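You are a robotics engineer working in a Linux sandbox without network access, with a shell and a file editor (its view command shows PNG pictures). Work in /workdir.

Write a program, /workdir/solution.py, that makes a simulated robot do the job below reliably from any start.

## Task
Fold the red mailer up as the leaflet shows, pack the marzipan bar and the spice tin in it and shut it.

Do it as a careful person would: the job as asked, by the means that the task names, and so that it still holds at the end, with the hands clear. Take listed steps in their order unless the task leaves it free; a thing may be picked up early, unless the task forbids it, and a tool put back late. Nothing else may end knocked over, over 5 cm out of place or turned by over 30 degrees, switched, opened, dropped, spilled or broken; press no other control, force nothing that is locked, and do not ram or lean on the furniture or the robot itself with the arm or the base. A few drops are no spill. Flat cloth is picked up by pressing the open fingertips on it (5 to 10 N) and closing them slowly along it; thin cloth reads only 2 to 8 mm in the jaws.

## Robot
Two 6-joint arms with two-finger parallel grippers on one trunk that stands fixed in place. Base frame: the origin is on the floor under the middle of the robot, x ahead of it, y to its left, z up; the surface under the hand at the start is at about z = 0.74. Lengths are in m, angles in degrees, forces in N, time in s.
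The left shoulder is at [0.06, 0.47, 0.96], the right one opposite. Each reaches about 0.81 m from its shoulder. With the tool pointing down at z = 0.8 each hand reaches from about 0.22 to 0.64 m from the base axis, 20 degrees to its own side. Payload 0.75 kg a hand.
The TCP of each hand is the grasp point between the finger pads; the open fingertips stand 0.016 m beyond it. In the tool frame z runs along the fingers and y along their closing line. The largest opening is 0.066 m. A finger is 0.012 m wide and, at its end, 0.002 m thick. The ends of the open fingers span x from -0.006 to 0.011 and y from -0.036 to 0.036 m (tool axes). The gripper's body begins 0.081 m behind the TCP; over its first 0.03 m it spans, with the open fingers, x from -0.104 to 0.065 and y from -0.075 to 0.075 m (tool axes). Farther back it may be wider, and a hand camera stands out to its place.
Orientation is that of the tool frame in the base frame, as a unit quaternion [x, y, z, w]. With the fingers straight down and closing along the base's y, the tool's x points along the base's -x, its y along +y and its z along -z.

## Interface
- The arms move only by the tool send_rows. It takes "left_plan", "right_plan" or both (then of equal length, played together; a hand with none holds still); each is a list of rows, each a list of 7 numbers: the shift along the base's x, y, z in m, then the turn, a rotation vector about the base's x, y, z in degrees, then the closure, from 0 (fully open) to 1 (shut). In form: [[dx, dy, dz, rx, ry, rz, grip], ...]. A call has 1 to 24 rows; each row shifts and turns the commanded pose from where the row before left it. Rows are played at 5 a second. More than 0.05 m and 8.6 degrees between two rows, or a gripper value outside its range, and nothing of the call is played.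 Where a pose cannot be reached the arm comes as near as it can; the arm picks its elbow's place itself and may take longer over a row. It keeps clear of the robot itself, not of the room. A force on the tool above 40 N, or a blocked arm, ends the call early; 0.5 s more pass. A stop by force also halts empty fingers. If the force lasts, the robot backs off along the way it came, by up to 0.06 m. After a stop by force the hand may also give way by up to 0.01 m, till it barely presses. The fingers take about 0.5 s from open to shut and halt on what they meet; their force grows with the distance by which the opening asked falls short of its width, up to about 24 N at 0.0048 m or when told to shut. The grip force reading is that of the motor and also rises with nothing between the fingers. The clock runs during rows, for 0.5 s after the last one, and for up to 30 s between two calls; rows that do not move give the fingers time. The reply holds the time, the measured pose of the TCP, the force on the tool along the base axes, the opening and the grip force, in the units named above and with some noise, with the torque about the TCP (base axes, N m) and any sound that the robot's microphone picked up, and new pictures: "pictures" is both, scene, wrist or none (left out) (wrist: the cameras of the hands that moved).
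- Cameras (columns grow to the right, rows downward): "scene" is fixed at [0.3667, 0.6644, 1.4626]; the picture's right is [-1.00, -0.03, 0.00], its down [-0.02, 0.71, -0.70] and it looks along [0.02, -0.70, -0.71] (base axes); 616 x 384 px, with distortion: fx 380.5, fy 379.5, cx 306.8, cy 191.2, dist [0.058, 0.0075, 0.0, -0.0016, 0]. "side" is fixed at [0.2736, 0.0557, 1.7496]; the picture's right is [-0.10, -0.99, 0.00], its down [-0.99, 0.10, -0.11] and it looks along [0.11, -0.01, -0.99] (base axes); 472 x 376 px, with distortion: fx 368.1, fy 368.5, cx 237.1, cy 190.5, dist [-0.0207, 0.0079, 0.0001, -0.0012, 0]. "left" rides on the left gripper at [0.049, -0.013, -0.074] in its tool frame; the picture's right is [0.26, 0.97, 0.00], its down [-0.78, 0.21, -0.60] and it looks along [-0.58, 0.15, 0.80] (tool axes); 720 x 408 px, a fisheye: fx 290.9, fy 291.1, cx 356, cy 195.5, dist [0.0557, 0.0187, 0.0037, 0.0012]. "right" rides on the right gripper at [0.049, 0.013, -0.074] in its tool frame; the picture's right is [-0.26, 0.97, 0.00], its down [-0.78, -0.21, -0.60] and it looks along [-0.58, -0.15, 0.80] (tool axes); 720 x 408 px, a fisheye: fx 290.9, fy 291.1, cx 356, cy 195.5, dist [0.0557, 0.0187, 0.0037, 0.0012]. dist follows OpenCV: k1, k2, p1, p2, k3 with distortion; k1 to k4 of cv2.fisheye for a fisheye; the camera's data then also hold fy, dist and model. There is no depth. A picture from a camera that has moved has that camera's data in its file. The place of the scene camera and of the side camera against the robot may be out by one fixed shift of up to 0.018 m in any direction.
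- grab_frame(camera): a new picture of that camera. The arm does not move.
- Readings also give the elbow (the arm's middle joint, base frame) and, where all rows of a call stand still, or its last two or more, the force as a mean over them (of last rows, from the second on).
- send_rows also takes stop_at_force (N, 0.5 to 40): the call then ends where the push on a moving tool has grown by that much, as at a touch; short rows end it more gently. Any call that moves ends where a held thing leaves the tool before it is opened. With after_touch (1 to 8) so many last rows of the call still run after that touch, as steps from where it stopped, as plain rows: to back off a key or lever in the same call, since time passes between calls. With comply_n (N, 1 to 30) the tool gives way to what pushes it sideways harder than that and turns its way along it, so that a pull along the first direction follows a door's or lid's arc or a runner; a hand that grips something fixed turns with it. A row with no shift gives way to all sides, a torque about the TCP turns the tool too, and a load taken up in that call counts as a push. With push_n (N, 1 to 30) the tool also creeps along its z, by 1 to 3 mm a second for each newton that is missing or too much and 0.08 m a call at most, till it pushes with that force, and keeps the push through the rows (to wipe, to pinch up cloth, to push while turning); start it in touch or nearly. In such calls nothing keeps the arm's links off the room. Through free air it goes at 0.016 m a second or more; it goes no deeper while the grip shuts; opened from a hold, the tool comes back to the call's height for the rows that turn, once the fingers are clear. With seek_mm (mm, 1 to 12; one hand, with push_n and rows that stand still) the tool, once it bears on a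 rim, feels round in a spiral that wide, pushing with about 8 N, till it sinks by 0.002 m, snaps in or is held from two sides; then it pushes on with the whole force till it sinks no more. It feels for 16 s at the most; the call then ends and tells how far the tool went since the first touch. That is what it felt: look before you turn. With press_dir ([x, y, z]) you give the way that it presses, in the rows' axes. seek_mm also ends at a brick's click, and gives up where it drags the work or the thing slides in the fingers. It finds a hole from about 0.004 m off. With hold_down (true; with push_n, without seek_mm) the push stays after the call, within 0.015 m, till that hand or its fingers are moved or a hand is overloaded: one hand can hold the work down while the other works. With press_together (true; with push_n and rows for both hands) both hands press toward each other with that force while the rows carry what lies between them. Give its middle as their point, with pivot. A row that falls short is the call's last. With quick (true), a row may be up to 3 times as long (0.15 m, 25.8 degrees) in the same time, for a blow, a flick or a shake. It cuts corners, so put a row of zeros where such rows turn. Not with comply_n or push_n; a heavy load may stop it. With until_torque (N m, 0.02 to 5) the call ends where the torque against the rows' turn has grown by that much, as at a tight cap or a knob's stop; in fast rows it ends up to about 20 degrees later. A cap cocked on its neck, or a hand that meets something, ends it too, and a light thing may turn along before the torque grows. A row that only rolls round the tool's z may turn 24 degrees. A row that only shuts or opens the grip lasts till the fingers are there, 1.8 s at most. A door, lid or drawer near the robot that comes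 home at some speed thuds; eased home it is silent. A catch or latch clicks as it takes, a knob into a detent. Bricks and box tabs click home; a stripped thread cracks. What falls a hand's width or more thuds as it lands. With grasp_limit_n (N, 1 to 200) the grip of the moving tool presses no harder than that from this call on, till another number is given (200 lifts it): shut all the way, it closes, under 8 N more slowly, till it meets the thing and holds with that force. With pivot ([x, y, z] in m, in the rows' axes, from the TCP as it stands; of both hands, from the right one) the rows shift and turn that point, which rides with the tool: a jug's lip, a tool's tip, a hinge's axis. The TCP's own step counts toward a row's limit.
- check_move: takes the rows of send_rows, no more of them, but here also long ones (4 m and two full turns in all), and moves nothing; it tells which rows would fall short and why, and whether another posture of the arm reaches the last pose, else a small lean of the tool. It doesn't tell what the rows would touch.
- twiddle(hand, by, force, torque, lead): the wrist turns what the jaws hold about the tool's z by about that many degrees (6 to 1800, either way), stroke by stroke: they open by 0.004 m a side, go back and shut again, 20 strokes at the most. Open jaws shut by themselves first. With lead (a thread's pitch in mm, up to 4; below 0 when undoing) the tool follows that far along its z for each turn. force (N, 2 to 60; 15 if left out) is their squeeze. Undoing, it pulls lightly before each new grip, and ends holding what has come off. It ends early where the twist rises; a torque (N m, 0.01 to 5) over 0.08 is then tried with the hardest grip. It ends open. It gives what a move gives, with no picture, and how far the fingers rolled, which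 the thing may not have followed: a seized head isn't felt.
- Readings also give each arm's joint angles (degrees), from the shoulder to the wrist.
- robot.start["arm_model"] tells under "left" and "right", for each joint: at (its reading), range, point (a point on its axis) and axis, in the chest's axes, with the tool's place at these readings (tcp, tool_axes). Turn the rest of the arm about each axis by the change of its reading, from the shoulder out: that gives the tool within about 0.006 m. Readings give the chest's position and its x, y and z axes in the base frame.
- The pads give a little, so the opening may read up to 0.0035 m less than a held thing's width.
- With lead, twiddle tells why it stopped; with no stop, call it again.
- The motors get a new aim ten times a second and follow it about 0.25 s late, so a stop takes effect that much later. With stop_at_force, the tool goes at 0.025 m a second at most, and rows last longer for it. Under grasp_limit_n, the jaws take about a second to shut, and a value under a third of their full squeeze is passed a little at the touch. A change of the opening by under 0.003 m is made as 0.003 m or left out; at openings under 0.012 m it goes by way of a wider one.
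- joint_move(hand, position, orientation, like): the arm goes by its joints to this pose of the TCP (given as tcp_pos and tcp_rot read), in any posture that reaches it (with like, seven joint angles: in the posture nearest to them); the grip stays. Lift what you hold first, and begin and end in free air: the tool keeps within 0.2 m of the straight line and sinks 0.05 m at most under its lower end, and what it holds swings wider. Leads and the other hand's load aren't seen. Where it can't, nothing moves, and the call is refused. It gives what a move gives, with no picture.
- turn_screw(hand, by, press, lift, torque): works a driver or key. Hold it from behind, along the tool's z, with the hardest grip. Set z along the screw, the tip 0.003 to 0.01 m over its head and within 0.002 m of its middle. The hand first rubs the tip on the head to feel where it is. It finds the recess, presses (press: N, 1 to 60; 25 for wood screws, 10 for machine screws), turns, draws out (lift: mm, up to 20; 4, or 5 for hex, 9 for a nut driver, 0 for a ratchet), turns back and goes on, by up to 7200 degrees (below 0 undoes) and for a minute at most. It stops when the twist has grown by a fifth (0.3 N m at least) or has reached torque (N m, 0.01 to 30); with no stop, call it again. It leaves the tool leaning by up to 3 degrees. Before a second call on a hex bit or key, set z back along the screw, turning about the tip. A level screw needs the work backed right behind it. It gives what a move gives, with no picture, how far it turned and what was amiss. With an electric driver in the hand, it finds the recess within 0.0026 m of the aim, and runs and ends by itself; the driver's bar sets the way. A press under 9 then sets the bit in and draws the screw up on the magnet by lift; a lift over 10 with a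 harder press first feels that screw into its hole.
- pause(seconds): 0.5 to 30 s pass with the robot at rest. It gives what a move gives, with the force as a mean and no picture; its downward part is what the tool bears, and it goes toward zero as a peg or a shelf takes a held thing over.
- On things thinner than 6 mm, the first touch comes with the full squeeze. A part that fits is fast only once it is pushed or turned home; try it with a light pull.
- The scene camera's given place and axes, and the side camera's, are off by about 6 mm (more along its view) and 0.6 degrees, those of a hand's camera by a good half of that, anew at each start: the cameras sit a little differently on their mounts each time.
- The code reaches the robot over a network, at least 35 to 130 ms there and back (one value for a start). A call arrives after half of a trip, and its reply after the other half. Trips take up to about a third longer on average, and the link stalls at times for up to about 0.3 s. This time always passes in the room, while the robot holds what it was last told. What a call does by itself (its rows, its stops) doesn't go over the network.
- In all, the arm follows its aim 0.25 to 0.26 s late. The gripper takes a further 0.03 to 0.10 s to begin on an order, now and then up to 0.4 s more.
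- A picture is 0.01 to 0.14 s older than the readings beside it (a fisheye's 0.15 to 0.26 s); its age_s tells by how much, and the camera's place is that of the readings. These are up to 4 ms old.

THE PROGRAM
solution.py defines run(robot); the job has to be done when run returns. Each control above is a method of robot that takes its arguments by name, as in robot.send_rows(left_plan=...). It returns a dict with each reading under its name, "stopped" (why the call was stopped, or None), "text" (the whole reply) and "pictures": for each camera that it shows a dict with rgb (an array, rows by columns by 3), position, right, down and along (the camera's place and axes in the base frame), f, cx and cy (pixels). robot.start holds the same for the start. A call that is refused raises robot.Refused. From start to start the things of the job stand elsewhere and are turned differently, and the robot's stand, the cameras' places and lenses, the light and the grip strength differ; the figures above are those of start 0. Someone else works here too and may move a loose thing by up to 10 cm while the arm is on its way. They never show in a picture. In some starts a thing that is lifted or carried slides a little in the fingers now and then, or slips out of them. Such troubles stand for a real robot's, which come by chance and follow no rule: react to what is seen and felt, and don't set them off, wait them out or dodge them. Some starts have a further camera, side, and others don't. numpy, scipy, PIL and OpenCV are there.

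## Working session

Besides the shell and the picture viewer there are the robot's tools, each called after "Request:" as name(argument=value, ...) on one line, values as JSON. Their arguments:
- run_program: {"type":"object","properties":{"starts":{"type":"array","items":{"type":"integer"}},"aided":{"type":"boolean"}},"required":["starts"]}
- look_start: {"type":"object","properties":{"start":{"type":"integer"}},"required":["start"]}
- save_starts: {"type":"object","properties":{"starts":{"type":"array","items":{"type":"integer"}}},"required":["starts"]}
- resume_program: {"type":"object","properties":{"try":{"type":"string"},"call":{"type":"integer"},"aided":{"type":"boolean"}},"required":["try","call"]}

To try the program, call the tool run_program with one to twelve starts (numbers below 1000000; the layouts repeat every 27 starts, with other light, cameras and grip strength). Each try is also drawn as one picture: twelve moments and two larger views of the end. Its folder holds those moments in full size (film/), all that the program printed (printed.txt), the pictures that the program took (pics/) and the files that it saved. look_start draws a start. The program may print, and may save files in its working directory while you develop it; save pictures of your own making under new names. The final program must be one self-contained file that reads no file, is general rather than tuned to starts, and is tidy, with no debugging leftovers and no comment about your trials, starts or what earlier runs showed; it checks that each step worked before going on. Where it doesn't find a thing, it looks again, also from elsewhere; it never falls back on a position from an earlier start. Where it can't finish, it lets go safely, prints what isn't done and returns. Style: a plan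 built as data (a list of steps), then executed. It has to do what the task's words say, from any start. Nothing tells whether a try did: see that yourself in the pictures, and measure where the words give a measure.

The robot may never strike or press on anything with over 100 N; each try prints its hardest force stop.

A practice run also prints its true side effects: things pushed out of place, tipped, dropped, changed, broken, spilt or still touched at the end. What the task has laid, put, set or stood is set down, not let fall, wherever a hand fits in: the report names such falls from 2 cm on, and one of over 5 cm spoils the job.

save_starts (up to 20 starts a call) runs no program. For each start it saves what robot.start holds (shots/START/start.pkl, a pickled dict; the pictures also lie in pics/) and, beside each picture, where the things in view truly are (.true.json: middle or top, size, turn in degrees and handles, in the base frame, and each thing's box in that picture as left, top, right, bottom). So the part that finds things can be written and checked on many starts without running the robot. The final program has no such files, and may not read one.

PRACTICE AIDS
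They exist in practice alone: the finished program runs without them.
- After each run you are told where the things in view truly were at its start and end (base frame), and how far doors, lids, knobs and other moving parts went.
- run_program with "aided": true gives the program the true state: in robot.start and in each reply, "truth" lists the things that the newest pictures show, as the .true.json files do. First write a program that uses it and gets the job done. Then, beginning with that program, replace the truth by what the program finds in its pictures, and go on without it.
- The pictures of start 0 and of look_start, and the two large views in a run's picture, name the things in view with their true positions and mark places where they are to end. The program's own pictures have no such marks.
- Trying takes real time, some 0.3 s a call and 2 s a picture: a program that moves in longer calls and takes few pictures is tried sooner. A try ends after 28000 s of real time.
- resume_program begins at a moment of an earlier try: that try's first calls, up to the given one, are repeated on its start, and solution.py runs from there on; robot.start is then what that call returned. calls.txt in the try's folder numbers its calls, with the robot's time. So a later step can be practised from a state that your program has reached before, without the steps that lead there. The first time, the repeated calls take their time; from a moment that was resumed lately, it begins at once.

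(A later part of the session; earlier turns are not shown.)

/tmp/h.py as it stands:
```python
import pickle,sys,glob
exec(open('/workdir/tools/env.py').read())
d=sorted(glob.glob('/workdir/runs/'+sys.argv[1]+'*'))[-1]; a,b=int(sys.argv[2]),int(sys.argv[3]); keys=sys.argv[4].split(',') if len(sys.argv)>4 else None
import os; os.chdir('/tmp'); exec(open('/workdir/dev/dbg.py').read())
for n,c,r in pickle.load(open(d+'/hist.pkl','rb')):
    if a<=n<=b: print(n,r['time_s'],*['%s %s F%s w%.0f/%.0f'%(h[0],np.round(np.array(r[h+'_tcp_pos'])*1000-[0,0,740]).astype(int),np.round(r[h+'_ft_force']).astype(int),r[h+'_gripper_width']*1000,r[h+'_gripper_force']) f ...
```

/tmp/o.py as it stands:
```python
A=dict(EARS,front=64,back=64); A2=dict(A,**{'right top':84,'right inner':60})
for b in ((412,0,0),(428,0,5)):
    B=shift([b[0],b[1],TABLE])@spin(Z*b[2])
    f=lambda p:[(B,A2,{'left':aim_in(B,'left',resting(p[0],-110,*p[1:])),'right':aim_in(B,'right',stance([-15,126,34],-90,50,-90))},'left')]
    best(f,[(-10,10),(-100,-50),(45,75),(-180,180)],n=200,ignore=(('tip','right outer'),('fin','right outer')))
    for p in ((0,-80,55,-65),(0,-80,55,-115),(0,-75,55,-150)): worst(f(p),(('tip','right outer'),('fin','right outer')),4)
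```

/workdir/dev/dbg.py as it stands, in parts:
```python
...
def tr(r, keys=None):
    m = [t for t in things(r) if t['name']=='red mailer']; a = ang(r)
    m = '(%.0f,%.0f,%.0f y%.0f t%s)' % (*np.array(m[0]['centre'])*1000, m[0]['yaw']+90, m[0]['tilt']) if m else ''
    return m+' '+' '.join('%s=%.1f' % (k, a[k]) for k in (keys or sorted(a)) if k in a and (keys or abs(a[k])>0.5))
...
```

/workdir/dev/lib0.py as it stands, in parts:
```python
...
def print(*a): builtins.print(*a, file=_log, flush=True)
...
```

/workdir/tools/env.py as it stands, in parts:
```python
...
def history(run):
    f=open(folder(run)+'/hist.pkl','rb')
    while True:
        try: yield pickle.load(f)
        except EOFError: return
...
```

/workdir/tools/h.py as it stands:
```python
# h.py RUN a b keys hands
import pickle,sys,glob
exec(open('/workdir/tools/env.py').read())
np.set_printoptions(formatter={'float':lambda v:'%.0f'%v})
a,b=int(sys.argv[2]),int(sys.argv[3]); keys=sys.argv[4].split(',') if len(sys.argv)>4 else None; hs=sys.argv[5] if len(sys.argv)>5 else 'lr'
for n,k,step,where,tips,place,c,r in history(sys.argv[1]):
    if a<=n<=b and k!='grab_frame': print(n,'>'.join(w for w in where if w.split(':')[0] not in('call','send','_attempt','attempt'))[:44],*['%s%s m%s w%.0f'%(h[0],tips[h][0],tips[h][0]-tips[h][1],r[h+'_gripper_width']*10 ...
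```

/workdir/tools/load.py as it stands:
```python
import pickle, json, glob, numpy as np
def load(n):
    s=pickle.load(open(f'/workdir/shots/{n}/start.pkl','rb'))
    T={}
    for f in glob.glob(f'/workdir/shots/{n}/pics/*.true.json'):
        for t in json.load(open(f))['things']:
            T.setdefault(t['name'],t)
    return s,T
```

```bash
cd /workdir; cat src/f_work.py src/i_plan.py
```

```text
# ---------------------------------------------------------------- working on the mailer
# Poses and forces are written for the left hand and the left side, in the mailer's axes.

LOWER = np.array([4.0, FULL_OPENING / 2, 16])  # the tip of the open hand's lower finger


def stance(point, azimuth, dip, roll=-90, below=0):
    """The tool's pose by its fingers' heading; at roll 0 its camera is underneath, at -90 to its right.

    The point lies so far from the fingertips' middle toward the lower finger."""
    along = heading(azimuth, dip)
    camera_side = apply(spin(along * roll), heading(azimuth, dip + 90))
    return tool_at(point, along, camera_side, TIP - Y * below * np.sign(roll))


def resting(x, y, azimuth, dip, roll, height=CARD):
    """The pose of the shut fingers standing on a level face."""
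    pose = stance([x, y, height], azimuth, dip, roll)
    return shift(Z * (height - apply(pose, FINGER_END[1:3])[:, 2].min())) @ pose


def on(panel, point, angles):
    """Where a point of the flat blank gets to at these crease angles."""
    return apply(fold_up(angles)[panel], point)


def moved(aim, by=(0, 0, 0), force=(0, 0, 0)):
    return Aim(shift(by) @ aim.pose, aim.opening, force)


def above(aim, by=70):
    """The aim drawn back along its fingers."""
    return moved(aim, 12 * Z - by * aim.pose[:3, 2])


def beside(rig, hand, aim, by):
    """The aim shifted in the mailer's axes; y is toward the hand's own side."""
    return moved(aim, rig.aim(hand, np.eye(4), force=by).force)


def confirm(rig, hands):
    """Makes sure, by pictures from these hands, that the mailer is still where it was."""
    views = [rig.look(hand) for hand in hands]
    borne, gainsaid = rig.estimate.agreement(views, 12, carried_by('lid'))
    if gainsaid > max(25, borne):
        raise Trouble('the mailer is not where it was')
    return views


def approach(rig, aims):
    rig.swing(aims)
    return confirm(rig, aims)


def press_down(rig, spots, force):
    rig.follow({hand: [moved(spot, 10 * Z), moved(spot, 4 * Z)]
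                + [moved(spot, force=-force * share * Z) for share in (0, 0.3, 0.55, 0.8, 1)]
                for hand, spot in spots.items()}, pace=8)
    if any(abs(rig.miss(hand)[2]) > 9 for hand in spots):
        raise Trouble('a finger has not come down on the spot to be held')


def hold(rig, hand, spot, force):
    press_down(rig, {hand: spot}, force)
    rig.holder = hand


def lift_off(rig, hands, rise):
    rig.holder = None
    rig.follow({hand: [moved(rig.aimed(hand)), moved(rig.aimed(hand), rise * Z)] for hand in hands}, pace=10)


def shift_hold(rig, spot, force, rise, pace=15):
    hand = rig.holder
    lift_off(rig, [hand], rise)
    rig.follow({hand: [moved(spot, rise * Z)]}, pace=pace)
    hold(rig, hand, spot, force)


def release(rig, rise=10, by=90):
    """The holder lets go, and draws back along its fingers."""
    hand = rig.holder
    spot = rig.aimed(hand)
    lift_off(rig, [hand], rise)
    rig.follow({hand: [above(spot, by)]}, pace=15)


def overfold(rig, hand, aim, force):
    """Keeps a wall pressed past its place till its crease has taken a set."""
    for share in (0.6, 1):
        rig.follow({hand: [moved(aim, force=share * rig.estimate.box[:3, :3] @ force)] * 2})
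    rig.call('pause', seconds=12)


def withdraw(rig):
    """Takes both hands out of the work, the holder last."""
    for hand in sorted(HANDS, key=lambda hand: hand == rig.holder):
        if hand == rig.holder:
            rig.holder = None
        for _ in range(3):
            with suppress(Trouble):
                rig.retrace(hand)
                break
    rig.holder = None


def handle(estimate, hand):
    """Where a hand presses on the mailer to slide it."""
    angles, turn = estimate.angles, estimate.place[2] * (1 if hand == 'left' else -1)
    if angles['back'] < 20:
        return resting(*((175, 70) if turn > 0 else (20, 130)), -90 - turn, 55, -90)
    if angles[hand + ' outer'] > 70:
        return resting(0, 95, -90, 47, -90, RIM)
    if angles[hand + ' top'] > 10:
        return resting(-12, 36, -80, 83, 100)
    return resting(-28, 130, -90, 55, -110) if angles['front'] < 40 else resting(0, 132, -90, 55, 120)


def drag(rig, place):
    """Slides the mailer to this x, y and yaw under the fingertips of both hands."""
    start = rig.estimate.place
    spots = {hand: rig.aim(hand, handle(rig.estimate, hand)) for hand in HANDS}
    approach(rig, {hand: moved(spot, 40 * Z) for hand, spot in spots.items()})
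    press_down(rig, spots, 8)

    def slid(spot, share):
        tip = apply(spot.pose, TIP)
        motion = standing(*start + (place - start) * share**np.array([0.7, 0.7, 1])) @ inverse(standing(*start))
        return moved(spot, apply(motion, tip) - tip, -8 * Z)

    ways = {hand: [slid(spot, share) for share in (0.25, 0.5, 0.75, 1, 1, 1, 1)] for hand, spot in spots.items()}
    rig.load = {hand: 4 * unit((ways[hand][0].pose - spots[hand].pose)[:3, 3]) for hand in HANDS}
    rig.drive(ways, 8, pace=6)
    rig.estimate.put(place, 8, 3)
    lift_off(rig, HANDS, 40)


OVERHEAD = stance([-5, 165, 190], -84, 30, 180)
PROFILE = stance([5, 280, 110], -75, 22, 90)
HIGH = stance([0, 200, 330], -85, 15, 180)
ASIDE = stance([-60, 170, 190], -65, 35, 180)


def look_from(rig, *lookouts):
    """Pictures from both hands; they keep their distance from the deck and the easel wherever the mailer is."""
    frame, views = standing(*np.clip(rig.estimate.place, [335, -70, -16], [480, 70, 16])), []
    for lookout in lookouts:
        rig.swing({hand: aim_in(frame, hand, lookout, FULL_OPENING) for hand in HANDS})
        views += [rig.look(hand) for hand in HANDS]
    return views


def explain(views, creases, guesses):
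    """The first estimate that fits the pictures: near each guess, then farther off with every bent crease sought."""
    bent = [crease for crease in CREASES if (crease in guesses[0].handled or crease in creases)
            and not crease.endswith(('top', 'inner'))]
    searches = [(guess, creases, [guess.place]) for guess in guesses]
    for guess, sought, starts in searches + [(guess, bent, places_around(guess.place)) for guess in guesses]:
        found = fitted(guess, views, sought, starts)
        if fits(found, views):
            return found
    return None


def survey(rig, creases, guesses, doubtful=lambda angles: False):
    """Finds where the mailer stands and how these creases stand; a doubtful finding is checked from other sides."""
    views = []
    for round_, lookouts in enumerate(((OVERHEAD, PROFILE), (HIGH, ASIDE), (OVERHEAD, PROFILE))):
        views = views[-4:] + look_from(rig, *lookouts)
        found = explain(views, creases, guesses)
        if found:
            rig.estimate = found
            if round_ or not doubtful(found.angles):
                return
    raise Trouble('the mailer cannot be made out')


def bring(rig, place):
    """Drags the mailer till it stands near this x, y and yaw."""
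    for _ in range(5):
        off = rig.estimate.place - place
        if abs(off[0]) < 11 and abs(off[1]) < 14 and abs(off[2]) < 4.5:
            return
        before = deepcopy(rig.estimate)
        drag(rig, place)
        survey(rig, ['back'] if 'back' in before.handled else [], [rig.estimate, before])
    raise Trouble('the mailer does not slide to its place')


CALIBRATION = [tool_at(point, heading(azimuth, dip), camera_side) for point, azimuth, dip, camera_side in (
    ((270, 130, 900), -60, 80, (-1, 0, 0)), ((300, 170, 830), -90, 35, (-1, 0, 0)),
    ((350, 150, 830), -150, 70, (-0.3, 1, 0)), ((350, 130, 830), -10, 70, (-1, -0.5, 0)))]


def calibrate(rig):
    """Finds the flat blank, and from its outline how far the arms and their cameras are off their readings.

    Each further try looks from higher up."""
    rig.estimate.put([330, 0, 0], 15, 5)
    estimate, views = deepcopy(rig.estimate), []
    for pose in CALIBRATION:
        rig.swing({hand: aim_in(shift(20 * rig.failures * Z), hand, pose, FULL_OPENING) for hand in HANDS})
        views += [rig.look(hand) for hand in HANDS]
    for hand, mount in estimate.mounts.items():
        moves = [find_mount(view, mount) for view in views if view.hand == hand]
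        estimate.mounts[hand] = shift(np.median(moves, 0)) @ mount
    views = [View(view.hand, view.picture, view.q, view.opening, estimate.mounts[view.hand]) for view in views]
    estimate = calibrated(estimate, views)
    if not all(fits(estimate, [view for view in views if view.hand == hand]) for hand in HANDS):
        raise Trouble('the pictures do not agree on where the blank lies')
    rig.estimate = estimate


# ---------------------------------------------------------------- the plan

class Step:
    """What is done, where the mailer has to stand for it, and how its creases are to stand afterwards.

    folds gives a crease's least, likely and greatest angle; stirs names creases that may move along; needs names
    earlier steps that are done again if a failure has undone them."""

    def __init__(self, name, action, *arguments, place=None, folds=None, stirs=(), needs=()):
        self.name, self.action, self.arguments, self.place, self.needs = name, action, arguments, place, needs
        self.folds = folds or {}
        self.creases = [crease for crease in (*self.folds, *stirs) if crease in CREASES]

    def likely(self):
        angles = {crease: likely for crease, (_, likely, _) in self.folds.items()}
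        for side in HANDS:
            if side + ' knee' in angles:
                angles.update(rolled(side, angles[side + ' outer'], angles.pop(side + ' knee')))
        return angles

    def amiss(self, angles):
        return [f'the {crease} stands at {bend_of(angles, crease):.0f} degrees'
                for crease, (least, _, most) in self.folds.items() if not least <= bend_of(angles, crease) <= most]


NEAR, FAR, MIDWAY, CENTRAL, LAST = (345, 0, 6), (478, 0, 17), (421, 0, 0), (413, 0, 0), (404, 0, -2)
TRIES = 5


def ears_of(hand):
    return [f'{hand} back ear', f'{hand} front ear']


def side_steps(hand):
    outer, knee, wing, walls = hand + ' outer', hand + ' knee', hand + ' wing', ['back', 'front', *ears_of(hand)]
    lift = Step(f'lift the {hand} side', lift_side, hand, place=CENTRAL, stirs=walls,
                folds={outer: (-9, 16, 60), knee: (10, 27, 140)})
    ready = [Step(f'bend the {hand} side at its top', bend_knee, hand, place=CENTRAL, stirs=walls,
                  folds={outer: (-9, 12, 99), knee: (48, 62, 190)})]
    if hand == 'right':
        ready.append(Step('stand both walls upright', stand_walls, place=CENTRAL, stirs=[outer],
                          folds={'back': (82, 88, 99), 'front': (79, 85, 99)}))
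    roll = Step(f'roll the {hand} side in and lock it', roll_side, hand, place=CENTRAL, needs=ready, stirs=[wing],
                folds={outer: (82, 90, 98), knee: (160, 180, 200), **dict.fromkeys(walls, (60, 89, 120))})
    return [lift, *ready, roll]


PLAN = [
    Step('find the blank', calibrate),
    Step('set the spice tin aside', park, TIN),
    Step('set the marzipan bar aside', park, BAR),
    Step('raise the back wall', raise_back, place=NEAR, stirs=['lid'],
         folds={'back': (43, 51, 100), 'left wing': (-9, 14, 70)}),
    Step('fold the back wall up', fold_back, place=FAR, stirs=['lid', 'left back ear', 'right back ear'],
         folds={'back': (79, 87, 110)}),
    Step('fold the front wall up', fold_front, place=FAR, stirs=['back', 'left front ear', 'right front ear'],
         folds={'front': (77, 84, 110)}),
    *(Step(f'fold the {hand} ears in', fold_ears, hand, place=MIDWAY, stirs=['back', 'front'],
           folds=dict.fromkeys(ears_of(hand), (80, 97, 130))) for hand in ('right', 'left')),
    *side_steps('right'),
    *side_steps('left'),
    Step('pack the spice tin', pack, TIN, stirs=['back']),
    Step('pack the marzipan bar', pack, BAR, stirs=['back']),
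    *(Step(f'fold the {hand} wing in', fold_wing, hand, place=LAST, stirs=['lid'],
           folds={f'{hand} wing': (84, 94, 125)}) for hand in HANDS),
    Step('bend the tuck flap', fold_tuck, place=LAST, stirs=['lid'], folds={'tuck': (35, 49, 100)}),
    Step('shut the lid', shut_lid, place=LAST, folds={'lid': (85, 91, 100), 'tuck': (70, 88, 110)}),
]


def attempt(rig, step):
    """Tries a step once and looks at what has come of it; gives what is still amiss."""
    amiss, before = [], deepcopy(rig.estimate)
    try:
        if step.place:
            bring(rig, np.array(step.place))
            before = deepcopy(rig.estimate)
        step.action(rig, *step.arguments)
    except Trouble as trouble:
        amiss.append(str(trouble))
        withdraw(rig)
    if step.creases or amiss and step.action is not calibrate:
        after = deepcopy(rig.estimate)
        for crease, angle in step.likely().items():
            after.expect(crease, angle, 5)
        guesses = [before, after] if amiss else [after, before]
        rig.estimate = guesses[0]
        try:
            survey(rig, step.creases, guesses, lambda angles: amiss or step.amiss(angles))
        except Trouble as trouble:
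            amiss.append(str(trouble))
            withdraw(rig)
    return amiss or step.amiss(rig.estimate.angles)


def carry_out(rig, plan):
    """Does the steps in their order; gives those that are not done."""
    to_do, failures = list(plan), Counter()
    while to_do and failures[to_do[0]] < TRIES:
        step = to_do[0]
        rig.failures = failures[step]
        amiss = attempt(rig, step)
        if amiss:
            print(f'{step.name}: {"; ".join(amiss)}')
            failures[step] += 1
            to_do[:0] = [earlier for earlier in step.needs if earlier.amiss(rig.estimate.angles)]
        else:
            to_do.remove(step)
    return to_do


def run(robot):
    rig = Rig(robot)
    left_over = carry_out(rig, PLAN)
    if left_over:
        print('Not done:', ', '.join(step.name for step in left_over))
    else:
        print('The mailer is folded, packed and shut.')
```

```bash
cd /workdir; python3 tools/h.py 067_1050 683 712 tuck,lid,B lr | cut -c1-220; ls runs/067_start1050 | head -40; ls runs/067_start1050/film
```

```text
684 fold_tuck:1612>approach:1136>swing:1032 l[-5 187 101] m[20 92 -15] w0 r[48 -192 170] m[-15 -115 -82] w60 (407,-11,741 y-1 t0) 
685 fold_tuck:1612>approach:1136>swing:1032 l[-26 93 118] m[-1 -2 1] w0 r[61 -76 256] m[-1 1 4] w60 (407,-11,741 y-1 t0) tuck=-0.5 lid=-0.4 B=89.4
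688 fold_tuck:1613>hold:1149>press_down:1988>pre l[-25 94 66] m[0 -1 -0] w0 r[61 -76 256] m[-1 1 4] w60 (407,-11,741 y-1 t0) tuck=-0.5 lid=-0.4 B=89.4
689 fold_tuck:1614>follow:983 l[-25 94 66] m[0 -1 -1] w0 r[61 -59 202] m[1 -2 2] w60 (407,-10,741 y0 t0) tuck=-0.5 lid=-0.4 B=89.4
690 fold_tuck:1615>settle:1072 l[-25 94 66] m[0 -1 -1] w0 r[61 -56 202] m[1 1 1] w60 (407,-10,741 y0 t0) tuck=-0.5 lid=-0.4 B=89.4
691 fold_tuck:1615>settle:1072 l[-25 94 66] m[0 -1 -1] w0 r[59 -58 199] m[-1 -1 -1] w60 (407,-10,741 y0 t0) tuck=-0.5 lid=-0.4 B=89.4
692 fold_tuck:1615>settle:1072 l[-25 94 66] m[0 -1 -1] w0 r[62 -56 204] m[2 1 3] w60 (407,-10,741 y0 t0) tuck=-0.5 lid=-0.4 B=89.4
693 fold_tuck:1616>grip:1078 l[-25 94 66] m[0 -1 -1] w0 r[62 -56 204] m[2 1 3] w2 (407,-10,741 y0 t0) tuck=-0.4 lid=-0.7 B=89.4
694 fold_tuck:1617>follow:983 l[-25 94 66] m[0 -1 -1] w0 r[26 -54 173] m[-3 3 1] w2 (407,-10,741 y0 t0) tuck=89.2 lid=1.9 B=89.1
695 fold_tuck:1618 l[-25 94 66] m[0 -1 -1] w0 r[26 -54 173] m[-3 3 0] w2 (407,-10,741 y0 t0) tuck=89.4 lid=1.8 B=89.1
696 fold_tuck:1619>follow:983 l[-25 94 66] m[0 -1 -1] w0 r[34 -54 195] m[-2 3 3] w2 (407,-10,741 y0 t0) tuck=48.5 lid=1.0 B=89.7
697 fold_tuck:1620>grip:1078 l[-25 94 66] m[0 -1 -1] w0 r[37 -56 196] m[1 1 4] w50 (407,-10,741 y0 t0) tuck=48.1 lid=1.0 B=89.8
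698 fold_tuck:1621>follow:983 l[-25 94 66] m[0 -1 -1] w0 r[-11 -82 237] m[1 1 1] w50 (407,-10,741 y0 t0) tuck=48.1 lid=1.0 B=89.8
699 fold_tuck:1622>lift_off:1155>follow:983 l[-25 96 115] m[0 1 -2] w0 r[-12 -82 237] m[1 0 1] w50 (407,11,767 y-1 t15) tuck=48.1 lid=0.9 B=89.8
700 survey:1976>survey:1254>look_from:1233>swing l[-43 124 200] m[-38 -41 10] w66 r[-62 -174 134] m[-57 -9 -56] w66 (307,58,831 y12 t61) tuck=48.1 lid=0.8 B=89.8
701 survey:1976>survey:1254>look_from:1233>swing l[-5 167 185] m[-0 2 -5] w66 r[-5 -166 188] m[0 -1 -2] w66 (350,70,845 y28 t78) tuck=48.1 lid=0.7 B=89.8
704 survey:1976>survey:1254>look_from:1233>swing l[7 281 109] m[2 1 -1] w66 r[5 -282 107] m[-0 -2 -3] w66 (442,150,925 y34 t157) tuck=56.9 lid=5.9 B=91.0
707 survey:1976>survey:1254>look_from:1233>swing l[-0 202 331] m[-0 2 1] w66 r[-1 -199 330] m[-1 1 0] w66 (364,105,878 y36 t121) B=90.3
710 survey:1976>survey:1254>look_from:1233>swing l[-62 170 191] m[-2 0 1] w66 r[-59 -168 191] m[1 2 1] w66 (364,105,878 y36 t121) lid=0.3 B=90.3
app_0028.pkl
app_0046.pkl
app_0054.pkl
app_0074.pkl
app_0120.pkl
app_0143.pkl
app_0188.pkl
app_0222.pkl
app_0240.pkl
app_0276.pkl
app_0291.pkl
app_0328.pkl
app_0355.pkl
app_0370.pkl
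app_0395.pkl
app_0415.pkl
app_0455.pkl
app_0479.pkl
app_0506.pkl
app_0564.pkl
app_0570.pkl
app_0597.pkl
app_0603.pkl
app_0614.pkl
app_0630.pkl
app_0659.pkl
app_0687.pkl
app_0725.pkl
app_0754.pkl
app_0782.pkl
app_0810.pkl
cal_0014.pkl
calls.txt
film
film.png
fit_0070.pkl
fit_0116.pkl
fit_0139.pkl
fit_0183.pkl
fit_0219.pkl
00_0s.png
01_62s.png
02_115s.png
03_165s.png
04_261s.png
05_434s.png
06_678s.png
07_891s.png
08_1100s.png
09_1287s.png
10_1590s.png
11_1897s.png
```

```bash
cd /workdir; cat src/e_rig.py; cat tools/env.py
```

```text
# ---------------------------------------------------------------- moving

FULL_OPENING = 66.0
STIFFNESS = np.array([1.3, 4.3, 3.8, 1.1, 1.0, 0.15])  # N m a degree
SHOULDER_END = 80.8
DECK = np.array([203.0, 0, 832])  # the upper front edge of what the arms stand on
BOWS = sorted((np.array([6 * aside, -7 * up - 4 * near, 2 * up + 9 * near, 0, 0, 0]) for aside in range(-3, 4)
               for up in range(5) for near in range(3)), key=np.linalg.norm)  # ways round what lies between two poses
MIRROR = np.diag([1.0, -1, 1, 1])


class Trouble(Exception):
    """A step cannot go on as planned."""


class Slip(Trouble):
    """A move has ended because the fingers have lost their touch with what was between them."""


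class Aim:
    """A true pose of the tool, with the opening of its fingers and the force that it is to press with."""

    def __init__(self, pose, opening, force=(0, 0, 0)):
        self.pose, self.opening, self.force = pose, opening, np.array(force, float)


def aim_in(frame, hand, pose, opening=0, force=(0, 0, 0)):
    """The aim for a pose and a force that are written for the left hand; the right one takes their mirror image."""
    if hand == 'right':
        pose, force = MIRROR @ pose @ MIRROR, MIRROR[:3, :3] @ force
    return Aim(frame @ pose, opening, frame[:3, :3] @ force)


def other(hand):
    return HANDS[1 - HANDS.index(hand)]


def heading(azimuth, dip):
    return np.array([cos(dip) * cos(azimuth), cos(dip) * sin(azimuth), -sin(dip)])


def tool_at(point, along, camera_side=-X, part=TIP):
    """The tool's pose with this part of it at a point, its fingers along one way and its camera toward another."""
    along = unit(along)
    across = unit(np.cross(along, camera_side))
    pose = np.eye(4)
    pose[:3, :3] = np.c_[np.cross(across, along), across, along]
    pose[:3, 3] = point - pose[:3, :3] @ part
    return pose


def friction_band(hand, q):
    """For waist, shoulder and elbow: by how much each sags under the arm's weight, and trails a moving command."""
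    pose, _, points = forward(hand, q)
    reach = np.linalg.norm((np.vstack([points[2:4], apply(pose, -110 * Z)]) - points[0])[:, :2], axis=1) / 100
    shoulder, elbow = reach @ [0.86, 0.36, 0.88], reach @ [-1.24, 0.36, 0.88]
    return np.array([0, 0.15 * shoulder, 0.11 * elbow]), np.array([0.14, 0.28 + 0.065 * shoulder, 0.39])


def tip_rates(hand, q):
    """How the fingertips move for a degree of each joint."""
    pose, axes, points = forward(hand, q)
    return np.cross(axes, apply(pose, TIP) - points).T * RAD


def hand_balls(pose, opening):
    """The centres and radii of balls that cover a hand."""
    balls = [(0, y, -100, 38) for y in (-52, 0, 52)] + [(48, 0, -87, 34), (-75, 0, -112, 43), (0, 0, -175, 52)]
    balls += [(x, side * (opening / 2 + y), z, radius) for side in (1, -1)
              for x, y, z, radius in ((3, 2, 10, 8), (1, 6, -10, 14), (0, 11, -32, 22), (-2, 15, -60, 30))]
    balls = np.array(balls)
    return apply(pose, balls[:, :3]), balls[:, 3]


def room_around(balls, others, panels):
    """A hand's distance from the table and what lies on it, the robot's deck, the easel, the other hand, the mailer."""
    (centres, radii), (x, _, z) = balls, balls[0].T
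    return np.array([(gap - radii).min() for gap in (
        z - TABLE - 20, np.maximum(x - DECK[0], z - DECK[2]), EASEL + 0.3 * (z - TABLE) - x,
        (np.linalg.norm(centres[:, None] - others[0], axis=2) - others[1]).min(1),
        (panels[0] @ centres.T - panels[1][..., None]).max(1).min(0))])


class Rig:
    """Moves the arms along true poses, making up for the joints' friction and give."""

    def __init__(self, robot):
        self.robot, self.clicks = robot, 0
        self.failures = 0  # how often the present step has failed
        self.estimate = Estimate({hand: inverse(read_pose(robot.start, hand))
                                  @ camera_pose(robot.start['pictures'][hand]) for hand in HANDS})
        self.bias, self.trail = {hand: np.zeros(3) for hand in HANDS}, {hand: [] for hand in HANDS}
        self.sent, self.trend = {}, {}
        self.take(robot.start)
        self.opening = dict(self.width)
        self.start_anew()
        self.relax()

    def take(self, reply):
        self.reply = reply
        self.clicks += reply.get('heard', '').count('click')
        self.q = {hand: backward(hand, read_pose(reply, hand)) for hand in HANDS}
        self.width = {hand: reply[hand + '_gripper_width'] * 1000 for hand in HANDS}

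    def start_anew(self):
        """Takes the command that keeps the hands where they are as the last one."""
        self.astray = set(HANDS)
        for hand, q in self.q.items():
            self.sent[hand] = forward(hand, q - np.r_[friction_band(hand, q)[0], 0, 0, 0])[0]
            self.trend[hand] = np.zeros(3)

    def relax(self):
        """The hands give up their aims, and press on nothing."""
        self.holder, self.goal = None, dict(self.q)
        self.force, self.load = ({hand: np.zeros(3) for hand in HANDS} for _ in range(2))

    def call(self, control, **arguments):
        """Uses one of the robot's controls that move it or let time pass."""
        try:
            self.take(getattr(self.robot, control)(**arguments))
            self.astray |= {hand for hand in HANDS if hand + ' hand out of reach' in self.reply['text']}
            cause = self.reply['stopped']
        except self.robot.Refused as refusal:
            cause = str(refusal)
        if cause:
            self.start_anew()
            if 'left the tool' in cause:
                raise Slip('the fingers have lost their hold')
            self.relax()
            raise Trouble(f'a move was cut short ({cause})')

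    def aim(self, hand, pose, opening=0, force=(0, 0, 0)):
        return aim_in(self.estimate.box, hand, pose, opening, force)

    def tool(self, hand):
        return self.estimate.tool(hand, self.q[hand])

    def aimed(self, hand):
        return Aim(self.estimate.tool(hand, self.goal[hand]), self.opening[hand], self.force[hand])

    def miss(self, hand):
        """How far the fingertips are from their aim."""
        return apply(self.tool(hand), TIP) - apply(self.aimed(hand).pose, TIP)

    def joint_miss(self, hand):
        return np.linalg.solve(tip_rates(hand, self.goal[hand])[:, :3], self.miss(hand))

    def rows(self, hand, stations):
        """Rows that lead the joints through these stations, each with readings, opening and force."""
        rows, place = [], self.goal[hand][:3] + self.joint_miss(hand) * (not self.force[hand].any())
        for q, opening, force in stations:
            moving = abs(q[:3] - place) > 0.04
            self.trend[hand][moving] = np.sign(q[:3] - place)[moving]
            place[moving] = q[:3][moving]
            sag, trail = friction_band(hand, q)
            command = q + (force + self.load[hand]) @ tip_rates(hand, q) / RAD / 1000 / STIFFNESS
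            command[:3] += self.trend[hand] * trail - sag + self.bias[hand]
            command[1] = min(command[1], SHOULDER_END)
            pose = forward(hand, command)[0]
            rows.append([*(pose[:3, 3] - self.sent[hand][:3, 3]) / 1000,
                         *rotation_vector(pose @ inverse(self.sent[hand])), 1 - opening / FULL_OPENING])
            self.sent[hand], self.goal[hand], self.opening[hand], self.force[hand] = pose, q, opening, force
        return np.array(rows)

    def send(self, stations, **options):
        """Plays the stations; a holder stays where it presses and bears the other hand's sideways push."""
        holder = self.holder
        if holder and holder not in stations:
            stations[holder] = [(self.goal[holder], self.opening[holder],
                                 self.force[holder] * Z - (force + self.load[other(holder)]) * [1, 1, 0])
                                for _, _, force in stations[other(holder)]]
        count = max(map(len, stations.values()))
        rows = {hand: self.rows(hand, own + own[-1:] * (count - len(own))) for hand, own in stations.items()}
        parts = np.ceil(np.max([np.linalg.norm(own[:, span], axis=1) / most + 1e-9 for own in rows.values()
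                                for span, most in ((slice(3), 0.048), (slice(3, 6), 8.3))], 0)).astype(int)
        for own in rows.values():
            own[:, :6] /= parts[:, None]
            own[:, 6] = np.clip(own[:, 6], 0, 1)
        rows = {hand: np.repeat(own, parts, 0).tolist() for hand, own in rows.items()}
        for first in range(0, parts.sum(), 24):
            plans = {hand + '_plan': own[first:first + 24] for hand, own in rows.items()}
            self.call('send_rows', **plans, **options)

    def stations(self, paths, pace):
        """The stations that lead each hand's fingertips straight from aim to aim, by so many mm a row."""
        count = max(map(len, paths.values()))
        paths = {hand: [self.aimed(hand), *own, *own[-1:] * (count - len(own))] for hand, own in paths.items()}
        stations = {hand: [] for hand in paths}
        for leg in range(count):
            ends = {hand: [aim.pose @ shift(TIP) for aim in own[leg:leg + 2]] for hand, own in paths.items()}
            steps = max(max(np.linalg.norm((b - a)[:3, 3]) / pace, np.linalg.norm(rotation_vector(b @ inverse(a)))
                            / min(pace, 6)) for a, b in ends.values())
            for share in np.linspace(0, 1, int(steps) + 2)[1:]:
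                for hand, own in paths.items():
                    a, b = own[leg:leg + 2]
                    stations[hand].append((self.estimate.joints(hand, blend(*ends[hand], share) @ shift(-TIP)),
                                           a.opening + (b.opening - a.opening) * share,
                                           a.force + (b.force - a.force) * share))
        for hand, own in stations.items():
            self.trail[hand] += [(q, opening) for q, opening, _ in own]
        return stations

    def follow(self, paths, pace=6.0, **options):
        """Moves softly: a hand gives way to what it meets."""
        for hand in paths:
            self.force[hand], self.load[hand] = self.force[hand] + self.load[hand], np.zeros(3)
        self.send(self.stations(paths, pace), **options)

    def drive(self, paths, limit, pace=5.0, rows=3):
        """Moves firmly: every few rows each hand takes up, with up to so many N, the load that holds it back."""
        stations = self.stations(paths, pace)
        for first in range(0, max(map(len, stations.values())), rows):
            try:
                self.send({hand: own[first:first + rows] for hand, own in stations.items()})
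            except Slip:
                continue
            for hand in paths:
                rates, pressing = tip_rates(hand, self.goal[hand]), unit(self.force[hand])
                across = np.eye(3) - np.outer(pressing, pressing)
                give = rates / STIFFNESS @ rates.T / RAD / 1000
                load = self.load[hand] - 0.8 * across @ np.linalg.solve(give, across @ self.miss(hand))
                self.load[hand] = load * min(1, limit / (np.linalg.norm(load) + 1e-9))

    def routes(self, aims):
        """For each hand the joint angles along its way to its aim, bowed as little as keeps it clear of everything."""
        shares = np.linspace(0, 1, 17)
        ways = {hand: np.linspace(self.q[hand], self.estimate.joints(hand, aims[hand].pose) if hand in aims
                                  else self.q[hand], len(shares)) for hand in HANDS}
        panels = solids(self.estimate.placed())

        def balls(hand, way):
            ends = self.opening[hand], aims[hand].opening if hand in aims else self.opening[hand]
            return [hand_balls(self.estimate.tool(hand, q), max(ends[1], opening))
                    for q, opening in zip(way, np.interp(shares, (0, 0.4), ends))]

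        for hand in aims:
            others, tried = balls(other(hand), ways[other(hand)]), []
            for bow in BOWS:
                way = ways[hand] + sin(shares * 180)[:, None].clip(0)**0.7 * bow
                room = np.array([room_around(*pair, panels) for pair in zip(balls(hand, way), others)])
                wanted = np.minimum(room[0] + 60 * shares[:, None], room[-1] + 60 * shares[::-1, None]).clip(None, 20)
                tried.append(((wanted - room).max(), len(tried), way))
                if tried[-1][0] < 2:
                    break
            ways[hand] = min(tried)[2]
        return {hand: ways[hand] for hand in aims}

    def swing(self, aims):
        """Takes each hand to its aim by its joints, through free air."""
        ways = self.routes(aims)
        legs = np.max([(abs(np.diff(way, axis=0)) / [3.5, 3.5, 4.5, 9, 7, 10]).max(1) for way in ways.values()], 0)
        clock = np.r_[0, np.cumsum(legs + 1e-6)]
        shares = np.linspace(0, 1, int(clock[-1]) + 3)[1:]
        times = np.r_[(shares + (1 - cos(shares * 180)) / 2) / 2, 1, 1] * clock[-1]
        self.load.update({hand: np.zeros(3) for hand in aims})
        self.send({hand: [(np.array([np.interp(time, clock, joint) for joint in way.T]), aims[hand].opening, 0 * Z)
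                          for time in times] for hand, way in ways.items()})
        for hand in aims:
            self.trail[hand] = [(self.goal[hand], self.opening[hand])]
            if hand in self.astray or abs(self.q[hand] - self.goal[hand]).max() > 2.5:
                self.renew(hand)
        self.learn(aims, 0.3)

    def renew(self, hand):
        """Gives a free hand its whole pose anew: rows only add to the last command, which a stop may have changed."""
        pose = self.sent[hand]
        self.call('joint_move', hand=hand, position=(pose[:3, 3] / 1000).tolist(),
                  orientation=Rotation.from_matrix(pose[:3, :3]).as_quat().tolist(),
                  like=list(self.reply[hand + '_joint angles']))
        self.astray.discard(hand)

    def retrace(self, hand):
        """Takes a hand back the way that it came since its last swing, leaving out any loops."""
        trail, way = self.trail[hand], [(self.q[hand], self.opening[hand])]
        while trail:
            gaps = np.array([abs(q - way[-1][0]).max() + abs(opening - way[-1][1]) / 8 for q, opening in trail])
            index = np.argmax(gaps < gaps.min() + 0.5)
            way, trail = way + [trail[index]], trail[:index]
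        self.load[hand] = np.zeros(3)
        if way[1:]:
            self.send({hand: [(q, opening, 0 * Z) for q, opening in way[1:]]})
        self.trail[hand] = []

    def learn(self, hands, gain):
        """Corrects the later commands by what these free hands have missed their aims by."""
        for hand in hands:
            self.bias[hand] = np.clip(self.bias[hand] - gain * self.joint_miss(hand), -0.8, 0.8)

    def settle(self, hands, within=1.0):
        """Corrects free hands till their fingertips are where they were aimed."""
        for _ in range(3):
            off = [hand for hand in hands if np.linalg.norm(self.miss(hand)) > within]
            if not off:
                return
            self.learn(off, 0.7)
            self.send({hand: [(self.goal[hand], self.opening[hand], np.zeros(3))] * 2 for hand in off})

    def grip(self, hand, opening, **options):
        """Moves the fingers alone, and waits for them."""
        self.opening[hand] = opening
        self.trail[hand] += [(self.goal[hand], opening)]
        self.call('send_rows', **{hand + '_plan': [[0] * 6 + [1 - opening / FULL_OPENING]] * 2}, **options)
        return self.width[hand]

    def look(self, hand):
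        picture = self.robot.grab_frame(camera=hand)['pictures'][hand]
        return View(hand, picture, self.q[hand], self.width[hand], self.estimate.mounts[hand])
import sys, glob, pickle, time, json
sys.path.insert(0,'/workdir/tools')
for _f in sorted(glob.glob('/workdir/src/[a-y]_*.py')): exec(compile(open(_f).read(),_f,'exec'))
from load import load
np.set_printoptions(precision=2, suppress=True, linewidth=200)
def draw(E, view, eye=None):
    im=view.picture['rgb'][...,::-1].copy(); eye=E.camera(view) if eye is None else eye
    P,U,N,O,free,band=E.edges(view,eye)
    for u,f,b in zip(U,free,band): cv2.circle(im,(int(round(u[0])),int(round(u[1]))),1,(0,255,255) if f else (0,255,0) if b>2 else (255,255,255),-1)
    return im[::-1,::-1].copy()
def sheet(ims,cols=2,name='out/a.png',width=1600):
    ims=list(ims)
    while len(ims)%cols: ims.append(np.zeros_like(ims[0]))
    g=np.vstack([np.hstack(ims[i:i+cols]) for i in range(0,len(ims),cols)])
    if g.shape[1]>width: g=cv2.resize(g,None,fx=width/g.shape[1],fy=width/g.shape[1],interpolation=cv2.INTER_AREA)
    cv2.imwrite('/workdir/'+name,g)
def saved(f):
    h,pic,q,w,e,truth,qs,ws=pickle.load(open(f,'rb')); E=Estimate(e['mounts']); vars(E).update(e); return View(h,pic,q,w,E.mounts[h]),E,truth

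import os; _cwd=os.getcwd(); os.chdir('/tmp'); exec(open('/workdir/dev/dbg.py').read().split('class Spy')[0]); os.chdir(_cwd)
def true_place(T):
    m=[t for t in things({'truth':T}) if t['name']=='red mailer']
    return np.array([m[0]['centre'][0]*1000,m[0]['centre'][1]*1000,m[0]['yaw']+90]) if m else None
def true_angles(T): return {LONG[k]:v for k,v in ang({'truth':T}).items()}
BRIEF={v:k for k,v in LONG.items()}
def folder(run): return sorted(glob.glob('/workdir/runs/'+run+'*'))[-1] if run[-1]=='_' or '_' not in run else '/workdir/runs/'+run.replace('_','_start')
def history(run):
    f=open(folder(run)+'/hist.pkl','rb')
    while True:
        try: yield pickle.load(f)
        except EOFError: return
def est(e): E=Estimate(e['mounts']); vars(E).update(e); return E
def dumped(f):
    vs,rest,truth=pickle.load(open(f,'rb')); rest=[est(x) if isinstance(x,dict) and 'mounts' in x else x for x in rest]; d=os.path.dirname(f)
    grabs=[int(l.split()[0]) for l in open(d+'/calls.txt') if 'grab_frame' in l]; files=[f for f in sorted(glob.glob(d+'/pics/*.png'),key=lambda f:int(os.path.basename(f).split('_')[0])) if not os.path.basename(f).startswith('000')]
    name=dict(zip(grabs[::-1],files[::-1]))
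    return [View(h,dict(p,rgb=cv2.imread(name[n])[...,::-1].copy()),q,w,rest[0].mounts[h]) for h,n,p,q,w in vs],rest,truth
```

```bash
cd /workdir; sed -n '684,704p' runs/067_start1050/calls.txt | cut -c1-200; ls runs/067_start1050/pics | awk -F_ '{print $1+0, $0}' | sort -n | tail -90 | head -24 | tr '\n' ' '; cat dev/o.py | head -80
```

```text
684 1294.1 s send_rows
685 1299.3 s send_rows
686 1299.3 s grab_frame
687 1299.5 s grab_frame
688 1302.4 s send_rows
689 1304.2 s send_rows
690 1305.2 s send_rows
691 1306.2 s send_rows
692 1307.3 s send_rows
693 1308.7 s send_rows
694 1313.9 s send_rows
695 1317.5 s pause
696 1319.7 s send_rows
697 1320.9 s send_rows
698 1323.1 s send_rows
699 1325.1 s send_rows
700 1330.5 s send_rows
701 1333.3 s send_rows
702 1333.4 s grab_frame
703 1333.6 s grab_frame
704 1337.5 s send_rows
804 804_right.json 804 804_right.png 807 807_left.json 807 807_left.png 808 808_right.json 808 808_right.png 814 814_left.json 814 814_left.png 815 815_right.json 815 815_right.png 820 820_left.json 820 820_left.png 821 821_right.json 821 821_right.png 823 823_left.json 823 823_left.png 824 824_right.json 824 824_right.png 827 827_left.json 827 827_left.png 828 828_right.json 828 828_right.png 830 830_left.json 830 830_left.png STOP = 99
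```

```bash
cd /workdir; ls runs/067_start1050/pics | awk -F_ '{print $1+0, $0}' | sort -n | awk '$1>=680 && $1<=712 {print $2}' | grep png | tr '\n' ' '; cat tools/mk.sh; cat dev/dbg.py | head -120
```

```text
680_left.png 681_right.png 685_right.png 686_left.png 707_left.png 708_right.png 710_left.png 711_right.png #!/bin/sh
cd /workdir; cat src/[a-y]_*.py dev/dbg.py "$@" > solution.py; python3 -m py_compile solution.py

# ======================= development only
import pickle, builtins, base64, zlib, time
np.set_printoptions(precision=1, suppress=True, linewidth=200, formatter={'float': lambda v: '%.1f' % v, 'int': str})
_log = open('log.txt','w')
def log(*a): builtins.print(*a, file=_log, flush=True)
SHORT = {'front wall':'F','back wall':'B','lid':'lid','tuck flap':'tuck'}
for _a in ('left','right'):
    for _b,_c in (('front ear','fe'),('back ear','be'),('outer wall','o'),('wall top','t'),('inner wall','i'),('lid wing','w')): SHORT[_a+' '+_b]=_a[0].upper()+_c
LONG = {v: k.replace('front wall','front').replace('back wall','back').replace(' flap','').replace('outer wall','outer').replace('inner wall','inner').replace('wall top','top').replace('lid wing','wing') for k, v in SHORT.items()}
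def things(r):
    T = r.get('truth') or []
    return T['things'] if isinstance(T, dict) else T
def ang(r): return {SHORT[t['name'][11:]]:t['now'] for t in things(r) if 'now' in t}
def tr(r, keys=None):
    m = [t for t in things(r) if t['name']=='red mailer']; a = ang(r)
    m = '(%.0f,%.0f,%.0f y%.0f t%s)' % (*np.array(m[0]['centre'])*1000, m[0]['yaw']+90, m[0]['tilt']) if m else ''
    return m+' '+' '.join('%s=%.1f' % (k, a[k]) for k in (keys or sorted(a)) if k in a and (keys or abs(a[k])>0.5))
class Spy:
    def __init__(s, robot): s.r = robot; s.start = robot.start; s.Refused = robot.Refused; s.n = 0; s.rig = None; s.f = open('hist.pkl','wb'); s.step = ''; s.last = robot.start; s.known = {}
    def __getattr__(s, k):
        def f(**a):
            try: r = getattr(s.r, k)(**a)
            except s.Refused as e: log('   REFUSED', k, str(e)[:300]); raise
            s.n += 1; fr = sys._getframe(1); where = []
            while fr and fr.f_code.co_name != 'attempt': where.append('%s:%d' % (fr.f_code.co_name, fr.f_lineno)); fr = fr.f_back
            for l in r.get('text','').split('\n'):
                if not l.startswith(('stops so far','left_','right_','time_s','chest','left joints','right joints')) and k != 'grab_frame' and l: log('   TEXT', s.n, l[:200])
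            if r.get('truth'): s.last = r
            s.known.update({t['name']: t for t in things(r)})
            if s.rig and 'left_tcp_pos' in r:
                g = s.rig; B = inverse(g.estimate.box)
                tips = {h: (apply(B@g.estimate.tool(h, backward(h, read_pose(r, h))), TIP), apply(B@g.aimed(h).pose, TIP)) for h in HANDS}
                pickle.dump((s.n, k, s.step, where[::-1], tips, g.estimate.place, {h: (g.sent[h], g.goal[h], g.force[h], g.load[h], g.bias[h]) for h in HANDS}, {k: v for k, v in r.items() if k not in ('pictures','text')}), s.f); s.f.flush()
            return r
        return f
import sys
def keep(rig, index):
    d = {k: v for k, v in vars(rig).items() if k not in ('robot','reply','estimate')}
    pickle.dump((d, vars(rig.estimate), rig.robot.n, index, rig.reply['time_s'], rig.reply['left_tcp_pos'][0]), open('state_%04d.pkl' % rig.robot.n,'wb'))
def off_truth(rig, keys=()):
    E = rig.estimate; r = rig.robot.last; m = [t for t in things(r) if t['name']=='red mailer']; A = {LONG[k]: v for k, v in ang(r).items()}; B = {v: k for k, v in LONG.items()}
    s = 'place %s' % E.place
    if m: s += ' err %s t%s' % (E.place-[m[0]['centre'][0]*1000, m[0]['centre'][1]*1000, m[0]['yaw']+90], m[0]['tilt'])
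    return s+' '+' '.join('%s=%.0f/%s' % (B[k], v, '%.0f' % A[k] if k in A else '?') for k, v in E.angles.items() if k in keys or k.replace('top','outer').replace('inner','outer') in keys or abs(v-A.get(k, v)) > 7)
_look = Rig.look
def look(rig, hand):
    v = _look(rig, hand); v.n = rig.robot.n; GRABS.append(v.n); return v
GRABS = []
Rig.look = look
def dump(rig, tag, views, *rest):
    pickle.dump(([(v.hand, v.n, {k: x for k, x in v.picture.items() if k != 'rgb'}, v.q, v.opening) for v in views], [vars(x) if isinstance(x, Estimate) else x for x in rest], rig.robot.last.get('truth')), open('%s_%04d.pkl' % (tag, rig.robot.n),'wb'))
RIG = [None]
_attempt, _survey, _fitted, _press_down, _approach, _find_item, _find_held, _renew, _calibrated = attempt, survey, fitted, press_down, approach, find_item, find_held, Rig.renew, calibrated
def attempt(rig, step):
    index = PLAN.index(step); rig.robot.step = step.name
    keep(rig, index)
    if index >= STOP: raise SystemExit
    log('STEP', index, step.name, 'call', rig.robot.n, 't', rig.reply['time_s'])
    amiss = _attempt(rig, step)
    if amiss: log('  AMISS', amiss)
    return amiss
def survey(rig, creases, guesses, *more):
    _survey(rig, creases, guesses, *more); log('  survey', rig.robot.n, off_truth(rig, creases))
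def fitted(estimate, views, creases, starts):
    found = _fitted(estimate, views, creases, starts); ok = fits(found, views)
    dump(RIG[0], 'fit' if ok else 'nofit', views, estimate, found, creases, starts)
    b, g = found.agreement(views)
    if not ok or g > 0.08*b: log('    fit', ok, b, g, found.place)
    return found
def calibrated(estimate, views):
    for i, v in enumerate(views): v.n = GRABS[i-len(views)]
    found = _calibrated(estimate, views); dump(RIG[0], 'cal', views, estimate, found); old = RIG[0].estimate; RIG[0].estimate = found
    log('  cal', [tuple(map(int, found.agreement([v]))) for v in views], off_truth(RIG[0])); RIG[0].estimate = old; return found
def press_down(rig, spots, force):
    try: _press_down(rig, spots, force)
    finally:
        if any(abs(rig.miss(h)).max() > 4 for h in spots): log('    pressed', rig.robot.n, *[(h[0], rig.miss(h)) for h in spots])
def confirm(rig, hands):
    views = [rig.look(hand) for hand in hands]; b, g = rig.estimate.agreement(views, 12, carried_by('lid')); dump(rig, 'app', views, rig.estimate)
    if g > 10: log('    approach', rig.robot.n, b, g)
    if g > max(25, b): raise Trouble('the mailer is not where it was')
    return views
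def find_item(estimate, views, item, height=0.0):
    p = _find_item(estimate, views, item, height); rig = RIG[0]; t = rig.robot.known.get(item.name); dump(rig, 'item', views, estimate, item.name, height); d = ''
    if t and p is not None: d = p-[t['centre'][0]*1000, t['centre'][1]*1000, t['yaw']]; d[2] = (d[2]+90) % 180-90
    log('    item', rig.robot.n, item.name[:5], p, 'err', d, '' if not t or t['tilt'] < 3 else 'tilt %s' % t['tilt']); return p
def find_held(estimate, view, item, grasp):
    g = _find_held(estimate, view, item, grasp); rig = RIG[0]; t = rig.robot.known.get(item.name); dump(rig, 'held', [view], estimate, item.name, grasp); d = ''
    if t: d = apply(estimate.tool(view.hand, view.q)@inverse(g), [0,0,9])-np.array(t['centre'])*1000
    log('    held', rig.robot.n, 'w %.1f' % rig.width[item.hand], apply(g, TIP), rotation_vector(g@inverse(grasp)), 'err', d, t and t['tilt']); return g
def renew(rig, hand):
    before = rig.q[hand]-rig.goal[hand]; _renew(rig, hand); rig.robot.n > 6 and log('    renew', rig.robot.n, hand, before, '->', rig.q[hand]-rig.goal[hand])
Rig.renew = renew
_routes = Rig.routes
def routes(rig, aims):
    W = _routes(rig, aims); P = solids(rig.estimate.placed()); sh = np.linspace(0, 1, 17)
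    for h, w in W.items():
        o = other(h); ow = W.get(o, [rig.q[o]]*17)
        room = np.array([room_around(hand_balls(rig.estimate.tool(h, q), aims[h].opening), hand_balls(rig.estimate.tool(o, p), aims[o].opening if o in aims else rig.opening[o]), P) for q, p in zip(w, ow)])
        lack = np.minimum(room[0]+60*sh[:, None], room[-1]+60*sh[::-1, None]).clip(None, 20)-room
        if lack.max() > 4: log('    route', rig.robot.n, h, 'lack', lack.max(0), 'room', room.min(0))
    return W
Rig.routes = routes
_run = run; STOP = 99; STATES = {}
def run(robot):
    spy = Spy(robot)
    if robot.start['time_s'] < 1:
        global Rig
        class Rig(Rig):
            def __init__(s, r): super().__init__(r); spy.rig = RIG[0] = s
        with suppress(SystemExit): _run(spy)
    else:
        t, p = robot.start['time_s'], robot.start['left_tcp_pos'][0]
        d, e, spy.n, index = pickle.loads(zlib.decompress(base64.b64decode(STATES[min(STATES, key=lambda k: abs(k[0]-t)+abs(k[1]-p)*100)])))[:4]
        rig = spy.rig = RIG[0] = Rig.__new__(Rig); rig.failures, rig.astray = 0, set(); vars(rig).update(d); rig.robot = spy; rig.take(robot.start); rig.estimate = Estimate(e['mounts']); vars(rig.estimate).update(e)
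        with suppress(SystemExit): log('LEFT OVER', [s.name for s in carry_out(rig, PLAN[START if 'START' in globals() else index:])])
    log('END', spy.n, RIG[0].reply['time_s'], tr(spy.last))
```

```bash
cd /workdir; python3 - <<'E'
import cv2,numpy as np
d='runs/067_start1050/pics/'
ims=[cv2.imread(d+n) for n in ('685_right.png','686_left.png','707_left.png','708_right.png')]
ims=[np.clip(i[::-1,::-1].astype(float)*1.5,0,255).astype('uint8') for i in ims]
cv2.imwrite('out/a.png',np.vstack([np.hstack(ims[:2]),np.hstack(ims[2:])]))
E
python3 - <<'E'
exec(open('/workdir/tools/env.py').read())
np.set_printoptions(formatter={'float':lambda v:'%.1f'%v})
for n,k,step,where,tips,place,c,r in history('067_1050'):
    if 685<=n<=704 and k!='grab_frame': print(n,tips['left'][0],np.array(r['left_ft_force']),np.array(r['left_torque']),r['left_gripper_width'],r['left_gripper_force'],tr(r,['Lo','Lt','Li','Lw']))
E
```

```text
685 [-26.4 92.6 117.8] [1.7 0.6 -6.8] [-0.0 0.1 -0.1] 0.0 15.8 (407,-11,741 y-1 t0) Lo=89.6 Lt=93.9 Li=85.4 Lw=93.4
688 [-24.7 93.9 66.3] [-0.6 0.0 16.4] [-0.3 0.2 -0.0] 0.0 15.3 (407,-11,741 y-1 t0) Lo=89.6 Lt=93.9 Li=85.4 Lw=93.4
689 [-24.5 94.1 65.7] [0.3 -1.1 16.9] [-0.2 0.3 -0.1] 0.0 15.9 (407,-10,741 y0 t0) Lo=89.6 Lt=94.8 Li=85.2 Lw=93.4
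690 [-24.5 94.1 65.7] [-0.6 -0.6 16.3] [-0.2 0.2 -0.1] 0.0 16.1 (407,-10,741 y0 t0) Lo=89.6 Lt=94.8 Li=85.2 Lw=93.4
691 [-24.5 94.1 65.7] [0.7 -1.0 17.5] [-0.2 0.2 -0.1] 0.0 16.5 (407,-10,741 y0 t0) Lo=89.6 Lt=94.8 Li=85.2 Lw=93.4
692 [-24.5 94.1 65.7] [0.4 -0.5 17.6] [-0.2 0.2 -0.0] 0.0 15.9 (407,-10,741 y0 t0) Lo=89.6 Lt=94.8 Li=85.2 Lw=93.4
693 [-24.5 94.1 65.7] [0.2 -1.4 16.7] [-0.3 0.2 -0.1] 0.0 16.2 (407,-10,741 y0 t0) Lo=89.6 Lt=94.8 Li=85.2 Lw=93.4
694 [-24.5 94.1 65.6] [0.2 -0.7 16.2] [-0.2 0.2 0.1] 0.0 16.2 (407,-10,741 y0 t0) Lo=89.6 Lt=94.9 Li=85.1 Lw=93.4
695 [-24.5 94.2 65.6] [-0.1 -0.3 16.3] [-0.2 0.2 0.0] 0.0 16.1 (407,-10,741 y0 t0) Lo=89.6 Lt=94.9 Li=85.1 Lw=93.4
696 [-24.5 94.2 65.6] [-0.1 -1.0 17.3] [-0.2 0.2 0.0] 0.0 16.4 (407,-10,741 y0 t0) Lo=89.6 Lt=94.9 Li=85.1 Lw=93.4
697 [-24.5 94.2 65.6] [-0.1 -1.0 17.2] [-0.2 0.2 0.1] 0.0 15.6 (407,-10,741 y0 t0) Lo=89.6 Lt=94.9 Li=85.1 Lw=93.4
698 [-24.5 94.2 65.6] [-0.9 -0.3 16.1] [-0.2 0.2 0.0] 0.0 16.0 (407,-10,741 y0 t0) Lo=89.6 Lt=94.9 Li=85.1 Lw=93.4
699 [-24.8 95.6 114.6] [0.9 -1.5 -9.3] [0.0 -0.1 0.3] 0.0 16.4 (407,11,767 y-1 t15) Lo=89.6 Lt=94.9 Li=85.1 Lw=93.4
700 [-43.2 124.3 199.7] [4.0 -2.3 -1.9] [0.2 -0.1 0.2] 0.0661 0.6 (307,58,831 y12 t61) Lo=89.5 Lt=85.2 Li=94.1 Lw=93.4
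701 [-5.2 167.3 185.4] [1.3 -0.1 1.3] [0.3 -0.1 -0.1] 0.0659 0.0 (350,70,845 y28 t78) Lo=89.6 Lt=85.1 Li=94.3 Lw=93.4
704 [7.1 280.8 108.9] [2.0 -1.0 3.4] [0.2 0.0 -0.1] 0.0659 0.5 (442,150,925 y34 t157) Lo=89.7 Lt=78.5 Li=100.7 Lw=75.5
```

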